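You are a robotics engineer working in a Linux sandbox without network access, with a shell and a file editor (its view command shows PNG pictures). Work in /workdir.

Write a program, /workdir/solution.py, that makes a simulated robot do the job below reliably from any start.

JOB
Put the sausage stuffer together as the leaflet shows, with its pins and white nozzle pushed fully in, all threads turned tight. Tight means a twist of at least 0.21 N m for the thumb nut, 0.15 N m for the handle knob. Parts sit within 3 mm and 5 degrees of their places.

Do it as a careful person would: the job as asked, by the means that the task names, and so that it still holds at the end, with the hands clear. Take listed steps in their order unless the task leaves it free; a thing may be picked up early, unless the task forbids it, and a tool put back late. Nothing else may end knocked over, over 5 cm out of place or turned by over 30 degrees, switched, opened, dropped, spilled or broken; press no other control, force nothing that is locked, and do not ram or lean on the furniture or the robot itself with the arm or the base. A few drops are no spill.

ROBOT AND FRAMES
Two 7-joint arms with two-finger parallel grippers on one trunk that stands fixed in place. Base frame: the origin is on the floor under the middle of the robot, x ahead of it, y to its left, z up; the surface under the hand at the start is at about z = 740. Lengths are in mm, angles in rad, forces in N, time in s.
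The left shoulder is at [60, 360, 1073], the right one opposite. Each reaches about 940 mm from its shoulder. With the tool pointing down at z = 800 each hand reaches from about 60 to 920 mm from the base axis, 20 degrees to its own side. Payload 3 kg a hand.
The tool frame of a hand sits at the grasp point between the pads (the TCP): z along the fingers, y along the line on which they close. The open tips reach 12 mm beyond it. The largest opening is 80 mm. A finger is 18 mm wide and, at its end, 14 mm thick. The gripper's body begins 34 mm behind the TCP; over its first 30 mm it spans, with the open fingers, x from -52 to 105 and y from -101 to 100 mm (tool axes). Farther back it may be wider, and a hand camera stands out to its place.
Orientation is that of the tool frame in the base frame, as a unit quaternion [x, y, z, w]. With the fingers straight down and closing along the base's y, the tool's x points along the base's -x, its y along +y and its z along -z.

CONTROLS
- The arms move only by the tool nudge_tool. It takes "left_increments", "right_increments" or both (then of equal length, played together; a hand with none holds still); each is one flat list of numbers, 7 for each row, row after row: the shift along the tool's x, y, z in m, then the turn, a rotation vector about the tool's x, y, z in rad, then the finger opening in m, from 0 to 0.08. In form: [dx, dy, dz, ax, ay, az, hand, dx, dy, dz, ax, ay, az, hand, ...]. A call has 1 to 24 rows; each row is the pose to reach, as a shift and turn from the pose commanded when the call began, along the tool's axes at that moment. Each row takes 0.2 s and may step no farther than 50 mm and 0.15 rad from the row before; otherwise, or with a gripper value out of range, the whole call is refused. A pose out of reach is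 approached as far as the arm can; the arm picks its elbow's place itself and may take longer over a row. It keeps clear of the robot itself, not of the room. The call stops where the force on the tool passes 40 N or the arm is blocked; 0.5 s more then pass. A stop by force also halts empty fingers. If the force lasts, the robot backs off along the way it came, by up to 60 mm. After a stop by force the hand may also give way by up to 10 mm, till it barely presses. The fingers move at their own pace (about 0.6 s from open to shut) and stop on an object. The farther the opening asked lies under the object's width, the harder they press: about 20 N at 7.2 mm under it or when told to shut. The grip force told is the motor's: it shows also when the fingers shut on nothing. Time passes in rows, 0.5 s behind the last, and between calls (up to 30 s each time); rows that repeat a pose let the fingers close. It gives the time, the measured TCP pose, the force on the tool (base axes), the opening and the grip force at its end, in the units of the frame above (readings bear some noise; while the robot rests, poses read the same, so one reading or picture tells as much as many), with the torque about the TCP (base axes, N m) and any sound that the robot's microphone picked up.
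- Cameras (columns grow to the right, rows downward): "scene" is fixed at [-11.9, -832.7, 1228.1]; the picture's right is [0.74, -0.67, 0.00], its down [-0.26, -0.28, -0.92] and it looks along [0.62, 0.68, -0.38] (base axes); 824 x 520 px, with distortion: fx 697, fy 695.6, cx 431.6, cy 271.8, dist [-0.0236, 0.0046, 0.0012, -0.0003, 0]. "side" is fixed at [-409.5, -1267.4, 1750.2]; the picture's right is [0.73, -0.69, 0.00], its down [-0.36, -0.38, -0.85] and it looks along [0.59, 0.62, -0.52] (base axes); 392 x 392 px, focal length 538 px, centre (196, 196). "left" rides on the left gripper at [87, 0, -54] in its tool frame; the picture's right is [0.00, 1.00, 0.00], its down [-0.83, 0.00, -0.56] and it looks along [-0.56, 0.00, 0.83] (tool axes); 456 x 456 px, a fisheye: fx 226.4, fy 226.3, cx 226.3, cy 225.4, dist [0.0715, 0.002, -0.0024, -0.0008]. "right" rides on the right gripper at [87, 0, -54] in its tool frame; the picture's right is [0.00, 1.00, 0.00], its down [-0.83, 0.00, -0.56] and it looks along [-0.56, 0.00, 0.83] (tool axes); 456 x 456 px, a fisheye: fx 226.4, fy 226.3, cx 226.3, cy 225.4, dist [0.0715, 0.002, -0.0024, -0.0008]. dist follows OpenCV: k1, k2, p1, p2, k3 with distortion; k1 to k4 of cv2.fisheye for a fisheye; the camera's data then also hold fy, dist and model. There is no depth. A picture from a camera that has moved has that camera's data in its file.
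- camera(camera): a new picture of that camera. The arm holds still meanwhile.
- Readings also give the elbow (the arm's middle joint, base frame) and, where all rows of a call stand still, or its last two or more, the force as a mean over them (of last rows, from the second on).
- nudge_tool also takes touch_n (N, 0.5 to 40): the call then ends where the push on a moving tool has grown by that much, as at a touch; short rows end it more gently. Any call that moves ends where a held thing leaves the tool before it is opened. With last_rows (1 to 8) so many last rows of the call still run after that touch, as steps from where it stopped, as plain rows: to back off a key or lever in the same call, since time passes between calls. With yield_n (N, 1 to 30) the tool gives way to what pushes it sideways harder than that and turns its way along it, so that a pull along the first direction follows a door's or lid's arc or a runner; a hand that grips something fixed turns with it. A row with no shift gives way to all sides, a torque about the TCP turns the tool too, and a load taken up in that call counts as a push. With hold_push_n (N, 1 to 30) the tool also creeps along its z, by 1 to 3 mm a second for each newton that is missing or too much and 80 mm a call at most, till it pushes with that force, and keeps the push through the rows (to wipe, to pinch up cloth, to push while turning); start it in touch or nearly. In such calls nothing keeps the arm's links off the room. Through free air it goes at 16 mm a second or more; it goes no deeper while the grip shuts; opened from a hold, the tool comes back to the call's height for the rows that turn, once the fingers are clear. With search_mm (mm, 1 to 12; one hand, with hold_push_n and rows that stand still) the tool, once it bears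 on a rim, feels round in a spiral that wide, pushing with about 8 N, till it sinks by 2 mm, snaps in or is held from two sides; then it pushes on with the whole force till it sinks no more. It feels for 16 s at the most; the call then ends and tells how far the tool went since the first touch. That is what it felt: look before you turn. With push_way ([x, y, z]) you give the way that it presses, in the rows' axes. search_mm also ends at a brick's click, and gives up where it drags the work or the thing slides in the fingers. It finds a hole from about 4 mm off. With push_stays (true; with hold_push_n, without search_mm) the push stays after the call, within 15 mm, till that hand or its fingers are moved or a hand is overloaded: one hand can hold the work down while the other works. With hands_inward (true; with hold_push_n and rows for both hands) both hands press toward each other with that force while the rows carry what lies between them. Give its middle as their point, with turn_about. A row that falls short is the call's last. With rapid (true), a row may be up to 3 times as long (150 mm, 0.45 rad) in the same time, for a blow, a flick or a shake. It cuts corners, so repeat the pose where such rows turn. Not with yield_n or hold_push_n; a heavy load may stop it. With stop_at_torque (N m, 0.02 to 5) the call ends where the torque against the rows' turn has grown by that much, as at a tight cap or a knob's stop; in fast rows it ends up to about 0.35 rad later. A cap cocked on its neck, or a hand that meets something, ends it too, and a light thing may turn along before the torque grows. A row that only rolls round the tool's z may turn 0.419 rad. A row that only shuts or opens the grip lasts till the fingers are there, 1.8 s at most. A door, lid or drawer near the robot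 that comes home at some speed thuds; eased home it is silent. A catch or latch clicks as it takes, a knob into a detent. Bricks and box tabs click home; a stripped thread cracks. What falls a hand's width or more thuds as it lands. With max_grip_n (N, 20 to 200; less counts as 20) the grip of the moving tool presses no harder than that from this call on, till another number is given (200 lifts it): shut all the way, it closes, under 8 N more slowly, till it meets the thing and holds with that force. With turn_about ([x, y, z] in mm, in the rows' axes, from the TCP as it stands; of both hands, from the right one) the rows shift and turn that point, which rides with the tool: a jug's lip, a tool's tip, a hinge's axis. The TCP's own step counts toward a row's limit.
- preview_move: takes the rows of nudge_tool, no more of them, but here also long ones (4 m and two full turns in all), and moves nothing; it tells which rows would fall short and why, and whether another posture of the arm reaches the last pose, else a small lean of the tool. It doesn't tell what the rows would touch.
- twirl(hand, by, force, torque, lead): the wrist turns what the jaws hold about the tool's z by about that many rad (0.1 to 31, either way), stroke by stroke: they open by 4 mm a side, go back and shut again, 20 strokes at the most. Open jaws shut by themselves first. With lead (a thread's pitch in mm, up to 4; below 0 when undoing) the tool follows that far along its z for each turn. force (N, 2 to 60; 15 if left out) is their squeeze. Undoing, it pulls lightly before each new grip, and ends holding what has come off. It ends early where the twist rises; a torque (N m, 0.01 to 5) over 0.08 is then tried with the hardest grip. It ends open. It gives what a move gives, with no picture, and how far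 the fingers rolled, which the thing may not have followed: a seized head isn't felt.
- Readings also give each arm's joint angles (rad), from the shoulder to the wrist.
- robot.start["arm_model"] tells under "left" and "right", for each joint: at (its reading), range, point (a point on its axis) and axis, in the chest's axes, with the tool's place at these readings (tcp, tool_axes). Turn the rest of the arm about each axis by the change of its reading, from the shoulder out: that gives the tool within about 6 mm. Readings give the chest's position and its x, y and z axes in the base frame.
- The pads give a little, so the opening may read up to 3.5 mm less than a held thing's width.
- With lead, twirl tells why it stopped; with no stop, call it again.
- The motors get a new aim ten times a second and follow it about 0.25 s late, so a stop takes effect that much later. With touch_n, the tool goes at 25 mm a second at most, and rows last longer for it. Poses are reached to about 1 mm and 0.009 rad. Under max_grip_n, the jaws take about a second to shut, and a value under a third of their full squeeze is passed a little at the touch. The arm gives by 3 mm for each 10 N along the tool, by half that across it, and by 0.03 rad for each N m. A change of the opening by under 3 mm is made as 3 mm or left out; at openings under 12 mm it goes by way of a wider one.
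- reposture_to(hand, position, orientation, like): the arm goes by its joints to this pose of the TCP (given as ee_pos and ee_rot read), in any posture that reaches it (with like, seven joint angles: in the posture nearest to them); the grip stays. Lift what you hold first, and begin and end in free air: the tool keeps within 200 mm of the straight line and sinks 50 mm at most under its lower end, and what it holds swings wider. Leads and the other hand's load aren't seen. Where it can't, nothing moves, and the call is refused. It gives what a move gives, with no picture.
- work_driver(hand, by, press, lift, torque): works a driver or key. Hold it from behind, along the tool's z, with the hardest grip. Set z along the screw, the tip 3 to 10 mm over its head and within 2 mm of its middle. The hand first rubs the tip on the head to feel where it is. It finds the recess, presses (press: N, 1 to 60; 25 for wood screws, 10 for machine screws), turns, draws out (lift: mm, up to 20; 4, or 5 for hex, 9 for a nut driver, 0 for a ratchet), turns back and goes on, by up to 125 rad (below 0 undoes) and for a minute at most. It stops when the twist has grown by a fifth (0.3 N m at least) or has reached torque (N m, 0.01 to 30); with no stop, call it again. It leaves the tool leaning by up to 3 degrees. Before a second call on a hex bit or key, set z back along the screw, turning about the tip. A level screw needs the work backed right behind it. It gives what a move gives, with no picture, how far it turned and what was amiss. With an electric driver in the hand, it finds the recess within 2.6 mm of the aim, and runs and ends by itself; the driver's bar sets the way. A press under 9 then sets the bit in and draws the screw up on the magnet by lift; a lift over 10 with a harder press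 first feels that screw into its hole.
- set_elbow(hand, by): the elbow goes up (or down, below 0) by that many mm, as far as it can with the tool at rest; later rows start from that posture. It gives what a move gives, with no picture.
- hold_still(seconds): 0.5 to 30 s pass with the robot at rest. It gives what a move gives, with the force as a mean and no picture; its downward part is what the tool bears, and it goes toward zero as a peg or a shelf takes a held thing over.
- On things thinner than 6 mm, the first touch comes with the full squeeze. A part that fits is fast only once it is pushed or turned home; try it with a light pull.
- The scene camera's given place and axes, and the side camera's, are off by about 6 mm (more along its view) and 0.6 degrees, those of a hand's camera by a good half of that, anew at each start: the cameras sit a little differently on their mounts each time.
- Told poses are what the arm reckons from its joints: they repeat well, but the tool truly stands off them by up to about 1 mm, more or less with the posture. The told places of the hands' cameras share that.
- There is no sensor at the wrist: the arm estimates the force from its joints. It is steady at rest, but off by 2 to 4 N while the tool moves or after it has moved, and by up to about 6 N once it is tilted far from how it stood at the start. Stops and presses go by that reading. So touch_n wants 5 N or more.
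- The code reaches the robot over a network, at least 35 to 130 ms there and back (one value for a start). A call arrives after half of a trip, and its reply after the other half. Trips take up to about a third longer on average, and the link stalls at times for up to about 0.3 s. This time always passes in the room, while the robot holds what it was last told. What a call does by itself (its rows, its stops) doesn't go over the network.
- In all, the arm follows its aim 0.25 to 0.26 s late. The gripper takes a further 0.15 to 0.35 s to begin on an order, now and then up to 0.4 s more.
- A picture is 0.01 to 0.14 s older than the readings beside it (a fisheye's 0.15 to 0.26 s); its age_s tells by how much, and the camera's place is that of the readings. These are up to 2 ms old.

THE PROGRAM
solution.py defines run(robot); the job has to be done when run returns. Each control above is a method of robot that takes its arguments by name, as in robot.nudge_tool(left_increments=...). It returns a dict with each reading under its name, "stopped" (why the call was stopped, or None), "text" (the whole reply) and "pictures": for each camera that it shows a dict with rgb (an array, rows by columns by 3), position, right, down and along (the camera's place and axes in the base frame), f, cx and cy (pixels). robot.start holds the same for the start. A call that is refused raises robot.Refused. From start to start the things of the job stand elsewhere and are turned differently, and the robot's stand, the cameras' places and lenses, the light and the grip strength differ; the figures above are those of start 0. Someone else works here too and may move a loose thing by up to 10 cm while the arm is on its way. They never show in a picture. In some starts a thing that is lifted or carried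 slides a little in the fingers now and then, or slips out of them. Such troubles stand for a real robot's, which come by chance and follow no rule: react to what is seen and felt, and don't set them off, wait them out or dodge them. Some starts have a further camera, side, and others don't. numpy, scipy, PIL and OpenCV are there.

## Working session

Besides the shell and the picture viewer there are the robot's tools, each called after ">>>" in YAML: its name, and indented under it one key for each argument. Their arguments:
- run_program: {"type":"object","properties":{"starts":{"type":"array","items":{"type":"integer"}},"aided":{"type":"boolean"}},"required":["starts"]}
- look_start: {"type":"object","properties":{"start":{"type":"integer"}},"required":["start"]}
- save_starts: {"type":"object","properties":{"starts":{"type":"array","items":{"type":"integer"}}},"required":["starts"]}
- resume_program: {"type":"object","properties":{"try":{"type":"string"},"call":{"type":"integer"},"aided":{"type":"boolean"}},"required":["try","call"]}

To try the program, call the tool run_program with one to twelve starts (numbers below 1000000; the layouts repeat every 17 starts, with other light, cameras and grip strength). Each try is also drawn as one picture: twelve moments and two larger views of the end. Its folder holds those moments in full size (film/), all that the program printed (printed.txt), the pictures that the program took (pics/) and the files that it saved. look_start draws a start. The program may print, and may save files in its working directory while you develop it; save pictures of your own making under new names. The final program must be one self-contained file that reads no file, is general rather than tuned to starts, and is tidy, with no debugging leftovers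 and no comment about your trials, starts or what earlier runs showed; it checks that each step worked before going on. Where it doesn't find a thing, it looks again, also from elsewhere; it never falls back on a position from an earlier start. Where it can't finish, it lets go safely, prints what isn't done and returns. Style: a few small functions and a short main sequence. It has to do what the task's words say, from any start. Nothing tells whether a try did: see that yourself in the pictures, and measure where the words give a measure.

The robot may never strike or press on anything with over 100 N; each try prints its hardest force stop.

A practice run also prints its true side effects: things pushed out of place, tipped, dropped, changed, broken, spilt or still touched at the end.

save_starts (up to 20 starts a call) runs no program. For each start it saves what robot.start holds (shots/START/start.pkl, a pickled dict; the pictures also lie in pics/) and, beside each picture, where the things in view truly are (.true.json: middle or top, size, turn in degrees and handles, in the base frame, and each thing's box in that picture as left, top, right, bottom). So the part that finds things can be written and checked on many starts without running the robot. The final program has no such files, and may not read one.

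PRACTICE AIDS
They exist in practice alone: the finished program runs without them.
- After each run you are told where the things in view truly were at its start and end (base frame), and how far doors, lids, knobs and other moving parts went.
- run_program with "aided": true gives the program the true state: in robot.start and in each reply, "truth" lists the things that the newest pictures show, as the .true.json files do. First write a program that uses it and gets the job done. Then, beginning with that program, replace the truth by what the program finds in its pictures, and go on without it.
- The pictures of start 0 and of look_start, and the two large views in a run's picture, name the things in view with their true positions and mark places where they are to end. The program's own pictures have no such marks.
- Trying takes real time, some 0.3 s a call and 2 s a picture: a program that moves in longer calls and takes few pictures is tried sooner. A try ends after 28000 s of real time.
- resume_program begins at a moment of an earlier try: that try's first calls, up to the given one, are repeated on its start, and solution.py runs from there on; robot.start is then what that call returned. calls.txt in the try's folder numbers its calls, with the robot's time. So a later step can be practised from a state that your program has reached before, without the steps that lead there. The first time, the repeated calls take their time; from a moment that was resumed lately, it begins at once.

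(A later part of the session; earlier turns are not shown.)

```bash
cd /workdir; cat src/h_work.py src/i_main.py
```

```text
# ---------------------------------------------------------------- handling the parts

TWIST_DOUBT = 0.18  # N m by which the reading of a twist may be too high
PECKS = [(0, 0), (0, 0), *(pose(yaw=yaw)[:2, 0] * radius for radius in (0.9, 1.8) for yaw in (0, 180, 90, 270, 45, 225, 135, 315))]


def grasp(bench, hold, part, way):
    """Closes the fingers on a part, coming against the way. Returns False if the closer look calls for another plan."""
    arm, grip = hold.arm, hold.grip
    bench.turn_to(arm, grip.opening)
    bench.doubtful.add(part)
    part.put(hold.place, part.on)
    goal = hold.tool
    for from_above in (True, False):
        locate(bench, bench.look_from_above(arm, goal, 150) if from_above else bench.look_from(arm, lifting(goal, way)[-1]), part, from_above)
        goal = part.pose @ grip.tool
        if min(bench.room(arm, T, grip.opening, [part]) for T in lifting(goal, way)) < 0 or arm.strain(goal) > 1.03:
            return False
    arm.move(shifted(goal, 30 * way))
    if arm.feel(goal, way, 8) > 3:
        raise Trouble("the fingers came down on something at the " + part.kind)
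    arm.jaws(0)
    if abs(arm.width - grip.width) > 4:
        raise Trouble("the fingers missed the " + part.kind)
    return True


def take(bench, hold, part):
    """Picks a part up, unless the closer look calls for another plan."""
    arm, tool = hold.arm, hold.grip.tool
    if grasp(bench, hold, part, UP):
        part.gripped = pose((inv(arm.pose) @ part.pose @ tool)[:3, 3] * [1, 0, 1]) @ inv(tool)
        part.place, part.on = part.gripped, arm
        arm.move(shifted(arm.pose, 50 * UP), step=12)
    return part.on is arm


def haul_along(bench, hold, move):
    arm = hold.arm
    if grasp(bench, hold, move.part, -hold.tool[:3, 2]):
        off = (arm.pose - hold.tool)[:3, 3] * [1, 1, 0]
        arm.move(*(shifted(T, off) for T in move.path[1:]), step=8)
        move.part.put(shifted(move.place, off))
        arm.jaws(hold.grip.opening)
        arm.move(arm.pose @ pose(-50 * UP))
        survey(bench)


def put_down(bench, hold, part, lay_as_usual):
    arm, lean = hold.arm, inv(hold.place @ hold.grip.tool) @ hold.tool

    def hovering(height):
        return shifted(hold.place, height * UP) @ inv(part.place) @ lean

    view = bench.look_from(arm, hovering(50))
    locate_held(bench, view, part)
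    check_neighbours(bench, view)
    arm.move(hovering(20))
    if arm.feel(hovering(-2), UP, 6) > 12:
        raise Trouble("the %s came down on something" % part.kind)
    part.put(hold.place)
    arm.jaws(hold.grip.opening)
    arm.move(shifted(arm.pose, 50 * UP))
    if lay_as_usual:
        bench.doubtful.discard(part)
    elif not examine(bench, part):
        raise Trouble("the %s is no longer where it was" % part.kind)


def host_of(bench, seat):
    hosts = [t for t in bench.all(seat.host) if t.on is bench.base]
    return {t: PLAY for t in sorted(hosts, key=lambda t: norm((t.place - seat.place)[:2, 3]))[:1]}


def seat_frame(bench, seat):
    """The base's pose, corrected by how far the seat's host is off."""
    offs = [untwist(host.place @ inv(host.ideal)) * [1, 1, 0, 0, 0, 1] for host in host_of(bench, seat)]
    return bench.base.pose @ twist(sum(offs, np.zeros(6)))


def tool_for(bench, part, seat, left, aside=(0, 0)):
    """The pose of the hand that leaves the part so far from home."""
    return seat_frame(bench, seat) @ part.ideal @ pose((*aside, left)) @ inv(part.place)


def measure(bench, view, part, seat, reaches=CLOSING_IN[2:]):
    locate_held(bench, view, part)
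    locate_stuffer(bench, view, host_of(bench, seat), reaches)


def line_up(bench, part, seat):
    """Brings the part before its seat, with looks that show both. What goes over the rod hides it, unless held aside."""
    arm = part.on
    measure(bench, bench.look_from_above(arm, tool_for(bench, part, seat, seat.stroke + 12), 60), part, seat, CLOSING_IN)
    if seat.host == "plunger":
        sides = [tool_for(bench, part, seat, seat.stroke + 20) @ pose((0, y, 0)) for y in (-55, 55)]
        measure(bench, bench.look_from(arm, min(sides, key=lambda T: discomfort(bench, arm, [T], 0))), part, seat, CLOSING_IN)
    for left in (12, 5):
        home = tool_for(bench, part, seat, seat.short)
        if bench.room(arm, home, 0, [part]) < -2 or arm.strain(home) > 1.05:
            raise Trouble("the %s has slid too far in the fingers" % part.kind)
        measure(bench, bench.look_from(arm, tool_for(bench, part, seat, seat.stroke + left)), part, seat)


def push_in(bench, part, seat):
    """Slides the part into its seat. Where it sticks: another look, and tries round about."""
    arm, left, way = part.on, seat.stroke + 2, (bench.base.pose @ seat.place)[:3, 2]
    for count, aside in enumerate(PECKS):
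        arm.settle(tool_for(bench, part, seat, left + 3, aside), 0.25)
        left = seat.short - 3 + arm.feel(tool_for(bench, part, seat, seat.short - 3, aside), way)
        if left > seat.short + seat.slack and count % 2 == 0:
            measure(bench, bench.look(arm), part, seat)
            left = (inv(bench.base.pose @ part.ideal) @ part.pose)[2, 3]
        if left <= seat.short + seat.slack:
            return True
        arm.move(shifted(arm.pose, 3 * way))
    return False


def install(bench, hold, part, seat):
    arm, part.ideal, way = hold.arm, inv(bench.base.pose) @ hold.place, hold.place[:3, 2]
    line_up(bench, part, seat)
    legs = [seat._replace(short=33), seat._replace(host=None, stroke=28)] if seat.kind == "bar" else [seat]
    if not all(push_in(bench, part, leg) for leg in legs):
        arm.move(tool_for(bench, part, seat, seat.stroke + 10), step=10)
        raise Trouble("the %s does not go in" % part.kind)
    place = inv(bench.base.pose) @ part.pose
    if seat.torque:
        arm.move(arm.pose @ pose(UP * PITCH / 6, 60))
    part.place, part.on = part.ideal @ pose((inv(part.ideal) @ place)[:3, 3]), bench.base
    arm.jaws(hold.grip.opening)
    arm.move(shifted(arm.pose, 35 * way if seat.kind == "pin" else 45 * UP))
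    if misplacement(bench, bench.look(arm), part)[2] > seat.short + seat.slack + 1:
        raise Trouble("the %s is not in its place" % part.kind)


def push_home(bench, seat):
    """Grips a pin or the nozzle again and pushes it in, till it is seen to go no farther."""
    part, hold = bench.seated(seat), push_hold(bench, seat)
    if not hold:
        raise bench.stuck("no hand gets at the " + seat.kind)
    arm, planned, before = hold.arm, inv(bench.base.pose) @ hold.tool, np.inf
    bench.turn_to(arm, hold.grip.opening)
    for rise in (0, 0, 0, 1, -1, 2, 0):
        way = (bench.base.pose @ seat.place)[:3, 2]
        misplacement(bench, bench.look_from(arm, shifted(bench.base.pose @ planned, 10 * way + 40 * UP)), part)
        left = (inv(seat_frame(bench, seat) @ part.ideal) @ part.pose)[2, 3]
        if before - 1 < left < 4:
            return
        before, left = left, max(left, 0)
        goal = shifted(seat_frame(bench, seat) @ planned, left * way)
        arm.move(shifted(goal, 25 * UP))
        if arm.feel(goal, UP, 8) > 3:
            raise Trouble("the fingers came down on something at the " + part.kind)
        arm.jaws(0)
        part.place = part.ideal @ pose(UP * max(arm.feel(shifted(goal, rise * UP - (left + 5) * way), way, 10) - 6, 0))
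        arm.move(shifted(arm.pose, -2 * way))
        arm.jaws(hold.grip.opening)
        arm.move(shifted(arm.pose, 25 * UP))
    raise Trouble("the %s does not go home" % seat.kind)


def press_home(bench, hold, seat):
    """Pushes a pin with the closed fingers, since the screwing may have let it creep out."""
    arm, way = hold.arm, -hold.place[:3, 2]
    bench.turn_to(arm, 0)
    locate_stuffer(bench, bench.look_from(arm, shifted(hold.tool, -25 * way + 30 * UP)), {})
    goal = bench.base.pose @ seat.place @ inv(hold.place) @ hold.tool
    arm.move(shifted(goal, -25 * way))
    left = arm.feel(shifted(goal, 6 * way), -way, 10) - 6
    arm.move(shifted(goal, -25 * way), shifted(goal, -25 * way + 30 * UP))
    if left > 6:
        raise Trouble("the %s does not go home" % seat.kind)


def holds_twist(arm, start, sweep, torque):
    """Grips again where the twirl stopped and turns on in small steps. Tells whether the twist came up to the torque,
    or the part stayed behind and forced the jaws apart, twice."""
    angle = (heading((inv(start) @ arm.pose)[:, 0]) + 10) % 45 - 10
    arm.move(start @ pose(yaw=angle))
    arm.jaws(0)
    snug, proofs = arm.width, 0
    for angle in np.arange(angle + 5, sweep + 12, 5):
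        arm.move(start @ pose(yaw=angle))
        snug, proofs = min(snug, arm.width), proofs + (arm.twist > torque or arm.width > snug + 0.5)
        if proofs == 2:
            break
    arm.jaws(40)
    return proofs == 2


def tighten(bench, seat):
    """Screws a nut or the knob down, stroke by stroke, and proves that it is tight."""
    part, plan = bench.seated(seat), strokes(bench, seat)
    if not plan:
        raise bench.stuck("no hand gets at the " + seat.kind)
    arm, planned = plan.arm, inv(bench.base.pose)
    bench.turn_to(arm, 44)
    view = bench.look_from(arm, shifted(plan.tool, 45 * UP))
    locate_stuffer(bench, view, host_of(bench, seat))
    start = seat_frame(bench, seat) @ planned @ plan.tool
    if plan.steady:
        steady(bench, view, plan.steady[0], seat_frame(bench, seat), planned @ plan.steady[1])
        bench.travel(arm, shifted(start, 45 * UP))
    arm.feel(start, UP, 8)
    idle = []
    for _ in range(int(14 * 360 / plan.sweep)):
        idle.append(arm.twist)
        reply = arm.read(bench.robot.twirl(hand=arm.side, by=np.radians(plan.sweep), force=60, torque=seat.torque, lead=PITCH))
        arm.opening = 40
        if "twist" in (reply["stopped"] or "") and holds_twist(arm, start, plan.sweep, np.mean(idle) + seat.torque + TWIST_DOUBT):
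            break
        arm.move(start)
    else:
        raise Trouble("the %s does not get tight" % seat.kind)
    arm.move(shifted(arm.pose, 45 * UP))
    if plan.steady:
        plan.steady[0].jaws(44)
        plan.steady[0].move(plan.steady[0].pose @ pose(-45 * UP))
    part.place = part.ideal
    if misplacement(bench, bench.look(arm), part)[2] > 3:
        raise Trouble("the %s is tight before it is down" % seat.kind)
    if plan.steady:
        let_go(bench)


def steady(bench, view, arm, frame, tool):
    """Takes hold of the handle, sets it along the bar and presses it down, so that the plunger does not turn with the knob."""
    handle, = bench.all("handle")
    before = handle.place
    try_places(handle, [before @ pose(yaw=yaw) for yaw in range(-90, 90, 3)], [view], bench.things, 2)
    poses = [frame @ pose(yaw=yaw) @ tool for yaw in np.linspace(heading((inv(before) @ handle.place)[:, 0]), 0, 5)]
    bench.turn_to(arm, 44)
    bench.travel(arm, poses[0] @ pose(-45 * UP))
    if arm.feel(poses[0], -poses[0][:3, 2], 8) > 4:
        raise Trouble("the fingers did not get round the handle")
    arm.jaws(0)
    arm.move(*poses[1:], shifted(poses[-1], -2 * UP))
    handle.place = before


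def shove(bench, move):
    """Drags a thing over the table, before the closed fingers or between them."""
    arm, thing, planned, way = move.arm, move.thing, inv(move.thing.pose), unit(move.shift)
    bench.turn_to(arm, 50)
    locate(bench, bench.look_from_above(arm, move.tool, 150), thing, True)
    goal = shifted(move.tool, (thing.pose @ planned @ move.tool - move.tool)[:3, 3] * [1, 1, 0])
    arm.jaws(move.opening)
    bench.travel(arm, shifted(goal, 50 * UP))
    if arm.feel(goal, UP, 8) > 4:
        raise Trouble("the fingers came down on something at the " + thing.kind)
    arm.jaws(0)
    arm.follow(*(shifted(goal, 3 * UP + reach * way) for reach in (20, norm(move.shift) + move.slack)), step=5)
    thing.put(shifted(thing.pose, max((arm.pose - goal)[:3, 3] @ way - move.slack, 0) * way))
    arm.jaws(move.opening)
    arm.move(shifted(arm.pose, -5 * way))
    arm.move(shifted(arm.pose, 50 * UP))
    survey(bench)


def set_aside(bench, part):
    """Puts a held part down on the table, or at worst on whatever is under it."""
    arm = part.on
    held = Hold(0, arm, Grip(inv(part.place), arm.width), None, None)
    move = transfer(bench, part, [arm.pose[:3, 3]], held) or transfer(bench, part, [], held)
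    if move:
        return put_down(bench, move.put, part, False)
    arm.feel(shifted(arm.pose, (TABLE - arm.pose[2, 3]) * UP), UP)
    part.put(part.pose)


def let_go(bench):
    """Puts down what a hand still holds, and parks the arms."""
    for arm in bench.arms:
        for part in bench.load(arm):
            arm.jaws(0)
            if arm.width > 5 or shows([bench.look(arm)], part, bench.things):
                set_aside(bench, part)
            else:
                part.put(shifted(part.pose, -1000 * UP))
        if arm.opening == 0 and arm.width > 2:
            arm.jaws(min(arm.width + 15, 80))
        if arm.pose[1, 3] > SHELF[0] - 100 and arm.pose[2, 3] > TABLE + 200:
            arm.move(tool_pose((550, 300, arm.pose[2, 3])))
        if arm.pose[2, 3] < TABLE + 300:
            arm.follow(arm.pose @ pose(-40 * UP), step=20)
    for arm in sorted(bench.arms, key=lambda arm: -arm.pose[2, 3]):
        bench.park(arm)


# ---------------------------------------------------------------- the job

def carry_out(work, bench, plan, *arguments):
    """Where the work fails, later plans keep away from this one's pose if they can."""
    plan.arm.mishaps.append(plan.tool)
    result = work(bench, plan, *arguments)
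    plan.arm.mishaps.pop()
    return result


def make(bench, move):
    if isinstance(move, Drag):
        carry_out(shove, bench, move)
    elif isinstance(move, Haul):
        carry_out(haul_along, bench, move.pick, move)
    elif carry_out(take, bench, move.pick, move.part):
        if move.seat:
            carry_out(install, bench, move.put, move.part, move.seat)
        else:
            carry_out(put_down, bench, move.put, move.part, rest_of(move.part.kind, move.pick.place) == 0)


def fill(bench, seat):
    """Does one step of the leaflet, with whatever has to be moved for it first."""
    for _ in range(12):
        if bench.seated(seat):
            break
        make(bench, next_move(bench, seat))
    else:
        raise Trouble("no way to bring the %s to its place" % seat.kind)
    if seat.short > 5:
        (tighten if seat.torque else push_home)(bench, seat)
    bench.seated(seat).done = True
    bench.doubtful.discard(bench.seated(seat))


def assemble(bench):
    let_go(bench)
    survey(bench)
    for seat in bench.undone():
        fill(bench, seat)
    for seat in SEATS:
        hold = seat.kind == "pin" and poke(bench, seat)
        if hold:
            carry_out(press_home, bench, hold, seat)
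        elif seat.kind == "white nozzle":
            push_home(bench, seat)
    let_go(bench)


def attempt(work, *arguments):
    try:
        work(*arguments)
        return True
    except Exception as trouble:
        print("Setback:", trouble)
        return False


def run(robot):
    bench = Bench(robot)
    if any(attempt(assemble, bench) for _ in range(16)):
        print("The stuffer is put together.")
    else:
        attempt(let_go, bench)
        print("Not done:", ", ".join(seat.kind for seat in bench.undone()) or "the last push of the pins and the white nozzle")
```

```bash
cd /workdir; cat src/b_arm.py src/d_bench.py; cat devtail.py; cat lg.sh
```

```text
# ---------------------------------------------------------------- arms

DOWN = pose(pitch=180)
HOMES = {"left": (680, 330, 1250), "right": (560, -570, 1100)}
SHELF = np.array([540, 1300])  # y and z from which on the shelf on the left wall may be met
POSTURES = {"left": [0.35, 0, -0.35, 2.1, 0, 1, 0], "right": [0, 0, 0, 2.1, 0, 1, 0]}  # the left elbow leans away from the shelf


def tool_pose(at, yaw=0.0, tilt=0.0):
    """The fingers point down and by the tilt towards the yaw; the camera rides behind them."""
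    return pose(at, yaw, -tilt) @ DOWN


def upright(T):
    """The same pose without its tilt."""
    lean = unit(np.cross(-UP, T[:3, 2])) * np.arccos(np.clip(-T[2, 2], -1, 1))
    return tool_pose(T[:3, 3], heading(-(twist([0, 0, 0, *-lean]) @ T)[:3, 0]))


class Arm:
    def __init__(self, robot, side):
        self.robot, self.side, self.sign = robot, side, 1 if side == "left" else -1
        self.shoulder = np.add(robot.start["chest position"], robot.start["arm_model"][side]["point"][0])
        self.home, self.opening = tool_pose(HOMES[side]), 80.0
        self.mount, self.wood = np.zeros(6), None  # how its camera sits, and the tint of the table in that camera
        self.mishaps = []  # poses that were planned for a move that failed
        self.read(robot.start)

    def read(self, reply):
        self.reply = reply
        self.pose = twist([*reply[self.side + "_ee_pos"], *Rotation.from_quat(reply[self.side + "_ee_rot"]).as_rotvec()])
        self.width, self.twist = reply[self.side + "_gripper_width"], -self.pose[:3, 2] @ reply[self.side + "_moment"]
        return reply

    def nudge(self, poses, openings=None, **options):
        """One call through these poses. Returns why it stopped, if it did."""
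        rows = []
        for T, opening in zip(poses, openings or [self.opening] * len(poses)):
            step = untwist(inv(self.pose) @ T)
            rows += [*step[:3] / 1000, *step[3:], opening / 1000]
            self.opening = opening
        return self.read(self.robot.nudge_tool(**{self.side + "_increments": [float(v) for v in rows]}, **options))["stopped"]

    def joints(self, T):
        """About where the wrist and the elbow are at this pose, and how far the hand is rolled from mid-range."""
        flange = T[:3, 3] - 207 * T[:3, 2]
        out = across(flange - self.shoulder, T[:3, 2])
        wrist = flange - 88 * out
        line = wrist - self.shoulder
        along = (327 ** 2 - 393 ** 2 + line @ line) / (2 * norm(line))
        above = across(-T[:3, 2], unit(line)) * np.sqrt(max(327 ** 2 - along ** 2, 0))
        roll = wrap(heading([-out @ T[:3, 0], -out @ T[:3, 1]]) + 45 * self.sign)
        return wrist, self.shoulder + along * unit(line) + above, roll

    def forearm(self, T):
        """Points along the middle of the forearm, and along its bulge to the left."""
        wrist, elbow, _ = self.joints(T)
        middle = wrist + np.outer(np.linspace(0, 1, 9), elbow - wrist)
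        return np.vstack([middle, middle[:4] + 55 * unit(np.cross(wrist - self.shoulder, T[:3, 2]))])

    def gap(self, T, other, P):
        """How far this arm at pose T stays from the other one at pose P."""
        hand, mine, theirs = hand_model(44), self.forearm(T), other.forearm(P)
        return min(hand.gap(hand, inv(T) @ P, 30), norm(mine[:, None] - theirs, axis=2).min() - 130,
                   hand.distance(np.vstack([apply(inv(T), theirs), apply(inv(P), mine)])).min() - 65)

    def strain(self, T):
        """0 at ease; from 1 on the pose is out of reach."""
        wrist, elbow, roll = self.joints(T)
        stretch, to_shelf = norm(wrist - self.shoulder), min(norm(np.maximum(SHELF - wrist[1:], 0)), SHELF[0] + 15 - elbow[1])
        return max((stretch - 600) / 111, (400 - stretch) / 110, (abs(roll) - 110) / 40, (-self.sign * T[1, 3] - 200) / 100,
                   (175 - to_shelf) / 35, 0)

    def effort(self, T, leeway):
        strain, mishaps = self.strain(T), sum(norm((T - P) * [60, 60, 60, 1]) < 30 for P in self.mishaps)
        return 6 * strain ** 2 + (self.joints(T)[2] / 300) ** 2 + 10 * mishaps if strain < 1 + leeway else np.inf

    def within_reach(self, T):
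        """The pose, drawn towards the shoulder if it is too far off."""
        while norm(self.joints(T)[0] - self.shoulder) > 705 and norm(T[:2, 3] - self.shoulder[:2]) > 300:
            T = shifted(T, 10 * unit((self.shoulder - T[:3, 3]) * [1, 1, 0]))
        return T

    def line(self, start, end, step=40.0):
        """Poses from start to end, the hand rolling the way that its joint allows."""
        ends = []
        for T in (start, end):
            lean, yaw = untwist(T @ inv(upright(T)))[3:], heading(-upright(T)[:3, 0])
            middle = heading(T[:3, 3] - self.shoulder) - 45 * self.sign + self.joints(T)[2]
            ends.append(np.r_[T[:3, 3], lean, np.radians(middle + wrap(yaw - middle))])
        change = ends[1] - ends[0]
        n = max(int(np.ceil(max(norm(change[:3]) / step, norm(change[3:]) / 0.125) - 1e-6)), 1)
        return [twist(v[:6]) @ twist([0, 0, 0, 0, 0, v[6]]) @ DOWN for v in ends[0] + np.outer(np.arange(1, n + 1) / n, change)]

    def follow(self, *waypoints, step=40.0, **options):
        """Goes through the waypoints. Returns why it stopped, if it did."""
        poses = [T for a, b in zip((self.pose, *waypoints), waypoints) for T in self.line(a, b, step)]
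        for first in range(0, len(poses), 20):
            stretch = self.line(self.pose, poses[first], 48) + poses[first + 1:first + 20]
            stopped = self.nudge(stretch, **options)
            miss = untwist(inv(self.pose) @ stretch[-1])
            if stopped or norm(miss[:3]) > 25 or norm(miss[3:]) > 0.12:
                return stopped or "it cannot get there"

    def move(self, *waypoints, step=25.0):
        """A move on which nothing should be met."""
        stopped = self.follow(*waypoints, step=step)
        if stopped and "blocked" in stopped:
            self.read(self.robot.set_elbow(hand=self.side, by=100))
        if stopped:
            raise Trouble("the %s arm stopped: %s" % (self.side, stopped))

    def feel(self, goal, way, force=7):
        """Goes slowly till the goal or a touch. Returns how far the goal still is, against the way."""
        stopped = self.follow(goal, step=3.5, touch_n=force)
        if stopped and "left the tool" in stopped:
            raise Trouble("the %s arm stopped: %s" % (self.side, stopped))
        return (self.pose - goal)[:3, 3] @ way

    def settle(self, T, within=0.3):
        """Takes out what is left of the error after a move through free air."""
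        for _ in range(3):
            error = untwist(inv(self.pose) @ T)
            if norm(error[:3]) < within and norm(error[3:]) < within / 80:
                break
            self.move(T)

    def wound_up(self):
        """Whether the upper arm has drifted round, so that the elbow no longer keeps on top."""
        return abs(self.reply[self.side + "_joint angles"][2] - POSTURES[self.side][2]) > 0.55

    def unwind(self):
        self.read(self.robot.reposture_to(hand=self.side, position=self.pose[:3, 3].tolist(), like=POSTURES[self.side],
                                          orientation=Rotation.from_matrix(self.pose[:3, :3]).as_quat().tolist()))

    def jaws(self, opening):
        self.nudge([self.pose] * 3, [opening] * 3)


# ---------------------------------------------------------------- getting about

class Bench:
    """The arms, and what is known of the things on the table."""

    def __init__(self, robot):
        self.robot, self.arms = robot, [Arm(robot, side) for side in ("right", "left")]
        self.things = [Thing(kind, pose()) for kind in ON_THE_TABLE]
        self.things += [Thing(kind, place, *self.all("holder")) for kind, place in HOLDER_LOAD]
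        self.edge, self.doubtful = None, set()  # the near edge of the room on the table; the parts that may have fallen
        self.leeway = 0  # by how much plans may eat into the margins

    def all(self, kind):
        return [t for t in self.things if t.kind == kind]

    @property
    def base(self):
        return self.things[0]

    def with_things(self, things):
        bench = copy.copy(self)
        bench.things = things
        return bench

    def stuck(self, text):
        self.leeway = 0.04
        return Trouble(text)

    def seated(self, seat):
        return next((t for t in self.all(seat.kind) if t.on is self.base and norm(t.place[:3, 3] - seat.place[:3, 3]) < 15), None)

    def undone(self):
        return [seat for seat in SEATS if not (self.seated(seat) and self.seated(seat).done)]

    def loose(self):
        return [t for t in self.things if t.kind in GRIPS and not t.rides(self.base)]

    def load(self, arm):
        return [t for t in self.things if t.rides(arm)]

    def room(self, arm, T, opening, ignore=(), most=30.0):
        """How far the arm at pose T, with its load, stays from the table and the things on it."""
        load = self.load(arm)
        bodies = [(hand_model(round(arm.width if load else opening)), T)] + [(t.model, T @ inv(arm.pose) @ t.pose) for t in load if t not in ignore]
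        forearm, base = arm.forearm(T), self.base
        most = min(most, forearm[:, 2].min() - 90 - TABLE, *(3 * clearance(model, P) for model, P in bodies))
        for thing in self.things:
            if most > 0 and thing not in load and thing not in ignore:
                back, doubt = inv(thing.pose), 0 if thing.rides(base) or thing.kind == "holder" else 5
                if norm(apply(back, forearm) - thing.model.middle, axis=1).min() < thing.model.radius + 110:
                    most = min(most, thing.model.distance(apply(back, forearm)).min() - 75)
                for model, P in bodies:
                    most = thing.model.gap(model, back @ P, most + doubt) - doubt
        return most

    def route(self, arm, goal):
        """Waypoints to the goal: straight if that is free, else over the things and the other arm."""
        ends, other = (arm.pose, goal), self.arms[arm is self.arms[0]]
        is_far = norm(goal[:2, 3] - arm.pose[:2, 3]) > 100 and not self.load(arm)

        def room(T):
            return min(self.room(arm, T, arm.opening), arm.gap(T, other, other.pose))

        def shortfall(T):
            wanted = min(22, *(least + 0.15 * norm(T[:2, 3] - end[:2, 3]) for least, end in zip(rooms, ends)))
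            return max(wanted - room(T), 50 * (arm.strain(T) - 1.05))

        rooms, tried = [room(T) - 2 for T in ends], []
        for height in range(int(TABLE + 300 if is_far else min(T[2, 3] for T in ends)), 1300, 40):
            for corners, longest_tilted in ((ends, 250), (map(upright, ends), 250), (ends, np.inf)):
                way = [shifted(T, UP * max(height - T[2, 3], 0)) for T in corners]
                span = way[1][:3, 3] - way[0][:3, 3]
                if norm(span) > longest_tilted:
                    way[1:1] = upright(shifted(way[0], 0.2 * span)), upright(shifted(way[1], -0.2 * span))
                way = [*(arm.within_reach(T) for T in way), goal]
                tried.append((max(shortfall(T) for a, b in zip((arm.pose, *way), way) for T in arm.line(a, b, 25)), way))
                if tried[-1][0] <= 0:
                    return way
        worst, way = cheapest(tried) or (np.inf, None)
        if worst > 15:
            raise Trouble("no free way for the %s arm" % arm.side)
        return way

    def travel(self, arm, goal):
        arm.move(*self.route(arm, goal), step=25 if self.load(arm) else 40)

    def park(self, arm):
        if norm(arm.pose[:3, 3] - arm.home[:3, 3]) > 20:
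            self.travel(arm, arm.home)
        if arm.wound_up():
            arm.unwind()

    def turn_to(self, arm, opening):
        """Gives this arm the table to itself."""
        for other in self.arms:
            if other is not arm or arm.wound_up():
                self.park(other)
        arm.opening = opening

    def look(self, arm):
        arm.read(self.robot.hold_still(seconds=0.6))
        return View(arm, self.robot.camera(camera=arm.side)["pictures"][arm.side])

    def look_from(self, arm, T):
        self.travel(arm, T)
        return self.look(arm)

    def look_from_above(self, arm, T, height):
        poses = [arm.within_reach(shifted(P, UP * h)) for P in (upright(T), T) for h in range(height, 400, 30)]
        free = (P for P in poses if arm.strain(P) < 1 and self.room(arm, P, arm.opening) > 25)
        return self.look_from(arm, next(free, min(reversed(poses), key=lambda P: max(arm.strain(P), 1))))
# development wrapper: logs, overlays, resume
import pickle,time,traceback,os
exec(open('/workdir/layouts.py').read())
exec('def overlay'+open('/workdir/dev.py').read().split('def overlay')[1].split("exec(open")[0])
np.set_printoptions(precision=1,suppress=True,linewidth=250,floatmode='fixed')
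LOG=open('log.txt','w'); ST={'n':0,'truth':[],'t0':time.time(),'clock':0}
def log(*a): print(ST['n'],*a,file=LOG,flush=True)
def xyz(T): return np.r_[T[:3,3],np.degrees(untwist(T)[3:])]
class Counting:
    def __init__(s,r): s.r=r; s.start=r.start; s.Refused=r.Refused
    def __getattr__(s,k):
        f=getattr(s.r,k)
        def g(**kw):
            ST['c']=ST.get('c',0)+1
            if ST['c']>globals().get('MAXCALLS',2000) or time.time()-ST.setdefault('t1',time.time())>globals().get('MAXT',6000): log('WATCHDOG'); raise SystemExit
            r=f(**kw); ST['n']+=1; ST['clock']=r.get('clock',ST['clock'])
            if r.get('left_elbow') is not None and r['left_elbow'][1]>ST.get('el',400): ST['el']=r['left_elbow'][1]+10; log('   ELBOW',r['left_elbow'],r['left_ee_pos'])
            if r.get('truth'): ST['truth']=r['truth']; ST['all']=ST.get('all',[])+(r['truth'] if k=='camera' else [])
            L=[l for l in r['text'].split('\n') if l and not any(l.startswith(p) for p in('left_','right_','chest','clock','truth'))]
            t=' | '.join(L)
            if k=='twirl':
                if r['stopped']: log('   twirl',r['stopped'][:90])
            elif (r.get('stopped') and 'as much as was asked' not in t) or any(w in t for w in('sound','heard','short','reach','thud')): log('   !!',k,t[:260])
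            return r
        return g
def true_err(t,TR=None):
    c=apply(t.pose,t.model.middle); o=[u for u in TR or ST['truth'] if NAMES.get(u['name'])==t.kind]
    if not o: return ''
    u=min(o,key=lambda u:norm(c-u['centre'])); return 'true-est %s yaw %s tilt %s'%(np.round(u['centre']-c),u['yaw'],u['tilt'])
def snap(b,v,show,name): cv2.imwrite(f"o{ST['n']:04d}_{name.replace(' ','_')}.jpg",overlay(v,show,b.things,size=640,full=True))
def q(b,V,t): a=agreement(V,t,b.things); return 'agr %.2f/%d col %.2f'%(*a,colouring(V,t,b.things)[0])
def wrap_(name,after=None,before=None):
    f=globals()[name]
    def g(*a,**k):
        x=before(*a,**k) if before else None; r=None
        try: r=f(*a,**k); return r
        finally:
            if after:
                try: after(x,r,*a,**k)
                except Exception as e: log('   (log error)',name,repr(e))
    globals()[name]=g
def _nm(x,m,b,seat):
    if isinstance(m,Drag): log('PLAN drag',m.thing.kind,m.arm.side,m.shift[:2],'cost %.0f'%m.cost)
    elif isinstance(m,Haul): log('PLAN haul',m.part.kind,m.pick.arm.side,'from',m.part.pose[:2,3].round(),'hd %.0f'%heading(m.part.pose[:,2]),'to',m.place[:2,3].round(),'up %.1f'%m.place[2,2],'tilts',[round(np.degrees(np.arccos(-T[2,2]))) for T in (m.path[0],m.path[-1])],'cost %.0f'%m.cost)
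    elif m: log('PLAN',m.part.kind,'SEAT' if m.seat else 'to %s'%m.put.place[:2,3].round(),m.pick.arm.side,'from',m.part.pose[:2,3].round(),'grip',(GRIPS[m.part.kind]+SPARE_GRIPS.get(m.part.kind,[])).index(m.pick.grip),'cost %.0f'%m.cost,'t %.0f/%.0f'%(ST['clock'],time.time()-ST['t0']))
wrap_('next_move',_nm)
wrap_('locate',lambda p,r,b,v,t,hi:(log('  locate',t.kind,xyz(inv(p)@t.pose)[[0,1,2,5]],q(b,[v],t),true_err(t)),snap(b,v,[u for u in b.things if u.rides(t)],'loc'+t.kind)),lambda b,v,t,hi:(save(b,v,'l'),t.pose)[1])
wrap_('locate_held',lambda p,r,b,v,t:(log('  held'+(' SLID %s'%xyz(t.gripped@inv(p)) if t.gripped is not p else ''),xyz(t.place@inv(t.gripped)),q(b,[v],t),true_err(t)),snap(b,v,[t],'held'+t.kind)),lambda b,v,t:(setattr(t,'place',t.gripped),save(b,v,'h'),t.gripped)[2])
def _ls(p,r,b,v,loose,*a):
    G=[t for t in b.things if t.rides(b.base)]; s,c=np.array([agreement([v],t,b.things) for t in G]).T
    log('  stuffer',xyz(inv(p)@b.base.pose)[[0,1,2,5]],'agr %.2f/%d'%(s@c/max(c.sum(),1),c.sum()),*['%s %s %s'%(t.kind,xyz(inv(t.ideal)@t.place),q(b,[v],t)) for t in loose])
    snap(b,v,G+b.load(v.arm),'stuffer')
wrap_('locate_stuffer',_ls,lambda b,*a:b.base.pose)
def rel_truth(b,kinds):
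    B=[u for u in ST['truth'] if u['name']=='stuffer base']
    if not B: return
    P=pose((*B[0]['centre'][:2],740),B[0]['yaw'])@pose((0,4,0))
    log('  TRUE',*['%s %s y%d t%d z%s;'%(NAMES[u['name']],apply(inv(P),u['centre']),wrap(u['yaw']-B[0]['yaw']),u['tilt'],u['foot_top_z'][0]-740) for u in ST['truth'] if NAMES.get(u['name']) in kinds and norm(apply(inv(P),u['centre'])[:2])<135])
wrap_('misplacement',lambda x,r,b,v,t:rel_truth(b,{t.kind,'barrel'} if t.kind in('white nozzle','plunger') else {t.kind}),lambda b,v,t:save(b,v,'m'))
def _survey(x,r,b):
    log('SURVEY done t %.0f/%.0f'%(ST['clock'],time.time()-ST['t0']),*[np.r_[a.mount[:3],np.degrees(a.mount[3:])] for a in b.arms])
    pickle.dump([dict(side=v.arm.side,tool=v.tool,opening=v.opening,pic=v.lens,tag='survey') for v in ST['tour']],open(f"views{ST['n']}.pkl",'wb')); save(b)
def _tour(x,r,b,d): ST['tour']=ST['tour']+r
wrap_('tour',_tour)
wrap_('survey',_survey,lambda b:ST.update(tour=[],all=[]))
wrap_('search',lambda p,r,b,t,V,lost,th:(not r or len(V)>8 or b.edge) and log('  search',t.kind,r,t.pose[:3,3],'up %.2f'%t.pose[2,2],q(b,V,t),true_err(t,ST['all'])))
def _ex(p,r,b,t):
    log('  examine',t.kind,r,'at',apply(t.pose,t.model.middle),'tip %.0f'%np.degrees(np.arccos(np.clip(t.pose[2,2],-1,1))),ST.pop('fill',''),q(b,ST['iv'],t),true_err(t))
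    pickle.dump([dict(side=v.arm.side,tool=v.tool,opening=v.opening,pic=v.lens,truth=ST['truth']) for v in ST['iv']],open(f"iv{ST['n']}.pkl",'wb')); save(b,None,'e')
wrap_('examine',_ex)
wrap_('is_on_its_seat',lambda x,r,b,t:log('  on seat',t.kind,r,xyz(inv(t.ideal)@t.place),q(b,ST['iv'],t),true_err(t)))
wrap_('steady',lambda x,r,b,v,*a:log('  steady'))
wrap_('match',lambda p,r,*a:ST.update(fill='fill %.2f'%r))
_insp=inspect
def inspect(b,t): ST['iv']=list(_insp(b,t)); return ST['iv']
wrap_('press_home',lambda x,r,b,h,s:(log('  pressed'),rel_truth(b,{'pin'})))
wrap_('take',lambda x,r,b,h,t:log('  take',r,'width',h.arm.width))
wrap_('holds_twist',lambda x,r,a,s,sw,tq:log('  twist',r,'need %.2f'%tq,ST['tq']),lambda *a:ST.update(tq=[]))
_mv=Arm.move
def mv(s,*a,**k): _mv(s,*a,**k); ST.get('tq',[]).append((round(float(s.twist),2),s.width))
Arm.move=mv
_feel=Arm.feel
def feel(s,goal,way,force=7):
    r=_feel(s,goal,way,force); log('  feel left %.1f'%r,'touch' if s.reply['stopped'] else 'free','F',np.array(s.reply[s.side+'_force'])); return r
Arm.feel=feel
_unw=Arm.unwind
def unw(s): log('  unwind',s.side); _unw(s)
Arm.unwind=unw
def save(b,v=None,name='s'):
    idx=lambda o: None if o is None else (o.side if isinstance(o,Arm) else b.things.index(o))
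    pickle.dump(dict(**({'view':dict(side=v.arm.side,tool=v.tool,opening=v.opening,pic=v.lens),'truth':ST['truth']} if v else {'truth':ST.get('all',[])[-200:]}),doubtful=[idx(t) for t in b.doubtful],done=[t.done for t in b.things],n=ST['n'],k=ST.get('k',0),edge=b.edge,model=b.robot.start['arm_model'],things=[(t.kind,t.place,idx(t.on),t.ideal) for t in b.things],arms=[(a.mount,a.opening) for a in b.arms],wood=[a.wood for a in b.arms]),open(f"{name}{ST['n']}.pkl",'wb'))
def restore(b,s):
    b.things=[Thing(k,p) for k,p,_,_ in s['things']]; b.edge=s['edge']
    for t,(_,_,o,i) in zip(b.things,s['things']): t.ideal=i; t.on=None if o is None else (b.things[o] if isinstance(o,int) else b.arms[o=='left'])
    for a,(m,o),w in zip(b.arms,s['arms'],s.get('wood') or pickle.load(open(os.path.dirname(RESUME)+'/wood.pkl','rb'))): a.mount,a.opening,a.wood=m,o,w
    for seat in SEATS[:s['k']]:
        if b.seated(seat): b.seated(seat).done=True
    b.doubtful={b.things[i] for i in s.get('doubtful',[])}
_fill=fill
def fill(b,seat):
    k=[s is seat for s in SEATS].index(True)
    ST['k']=k; log('STEP',k,seat.kind); save(b)
    if k>=globals().get('STOP',99): raise SystemExit
    _fill(b,seat)
_print=print
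def print(*a,**k):
    _print(*a,**k)
    if 'file' not in k:
        import sys
        if sys.exc_info()[0] not in (None,Trouble): log(traceback.format_exc()[-700:])
        log('>>>',*a); ST['sb']=ST.get('sb',0)+1
        if ST['sb']>globals().get('MAXSB',4): raise SystemExit
_run=run
def run(robot):
    global let_go,survey
    R=Counting(robot)
    R.start.setdefault('arm_model',pickle.load(open('/workdir/shots/0/start.pkl','rb'))['arm_model'])
    if globals().get('RESUME'):
        s=pickle.load(open(RESUME,'rb')); ST['n']=s['n']; ST['skip']=s['k']; R.start.setdefault('arm_model',s['model'])
        init=Bench.__init__
        def new(b,r): init(b,r); restore(b,s)
        Bench.__init__=new; lg,sv=let_go,survey
        def first(b): global let_go,survey; let_go,survey=lg,sv
        let_go,survey=(lambda b:None),first
    try: globals().get('experiment',_run)(R)
    except SystemExit: log('EXIT')
    except Exception: log(traceback.format_exc()); _print('CRASH',traceback.format_exc()[-300:])
    import resource; log('END t %.0f/%.0f cpu %.0f mem %d'%(ST['clock'],time.time()-ST['t0'],time.process_time(),resource.getrusage(0).ru_maxrss/1000))
#!/bin/bash
# lg.sh [run] [from call] : compact log
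d=$(ls -d /workdir/runs/${1} /workdir/runs/${1:-*}_* 2>/dev/null | tail -1); echo $d; awk -v n=${2:-0} '$1+0>=n || $1!~/^[0-9]/' $d/log.txt | grep -v "^[0-9]*   stuffer.*[0-9]/[0-9]*$" | sed 's/  */ /g; s/\[ /[/g; s/\.0\([] ]\)/\1/g; s/true-est/e/; s/ yaw [-0-9]*//; s/tilt /t/; s/agr //g' | sed -E "s/(left|right) joints allow a turn[^|]*\|?//" | cut -c1-${3:-170} | head -${4:-260}
```

```bash
cd /workdir; ls runs/069_start0 runs/068_start0; head -30 runs/069_start0/printed.txt | cut -c1-200; echo; head -24 runs/068_start0/printed.txt | cut -c1-200
```

```text
runs/068_start0:
calls.txt
e146.pkl
e157.pkl
e83.pkl
e93.pkl
film
film.png
iv146.pkl
iv157.pkl
iv83.pkl
iv93.pkl
l100.pkl
l30.pkl
l33.pkl
l97.pkl
log.txt
o0030_locbarrel.jpg
o0033_locbarrel.jpg
o0097_locplunger.jpg
o0100_locplunger.jpg
pics
printed.txt
s157.pkl
s26.pkl
s93.pkl
solution.py
views157.pkl
views26.pkl
views93.pkl

runs/069_start0:
calls.txt
e109.pkl
e157.pkl
e207.pkl
e257.pkl
e268.pkl
film
film.png
iv109.pkl
iv157.pkl
iv207.pkl
iv257.pkl
iv268.pkl
l112.pkl
l115.pkl
l160.pkl
l163.pkl
l211.pkl
l214.pkl
l57.pkl
l60.pkl
log.txt
o0057_locbarrel.jpg
o0060_locbarrel.jpg
o0112_locbarrel.jpg
o0115_locbarrel.jpg
o0160_locbarrel.jpg
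o0163_locbarrel.jpg
o0211_locplunger.jpg
o0214_locplunger.jpg
p109.pkl
p157.pkl
pics
printed.txt
s109.pkl
s157.pkl
s207.pkl
s268.pkl
s52.pkl
solution.py
views109.pkl
views157.pkl
views207.pkl
views268.pkl
views52.pkl
```

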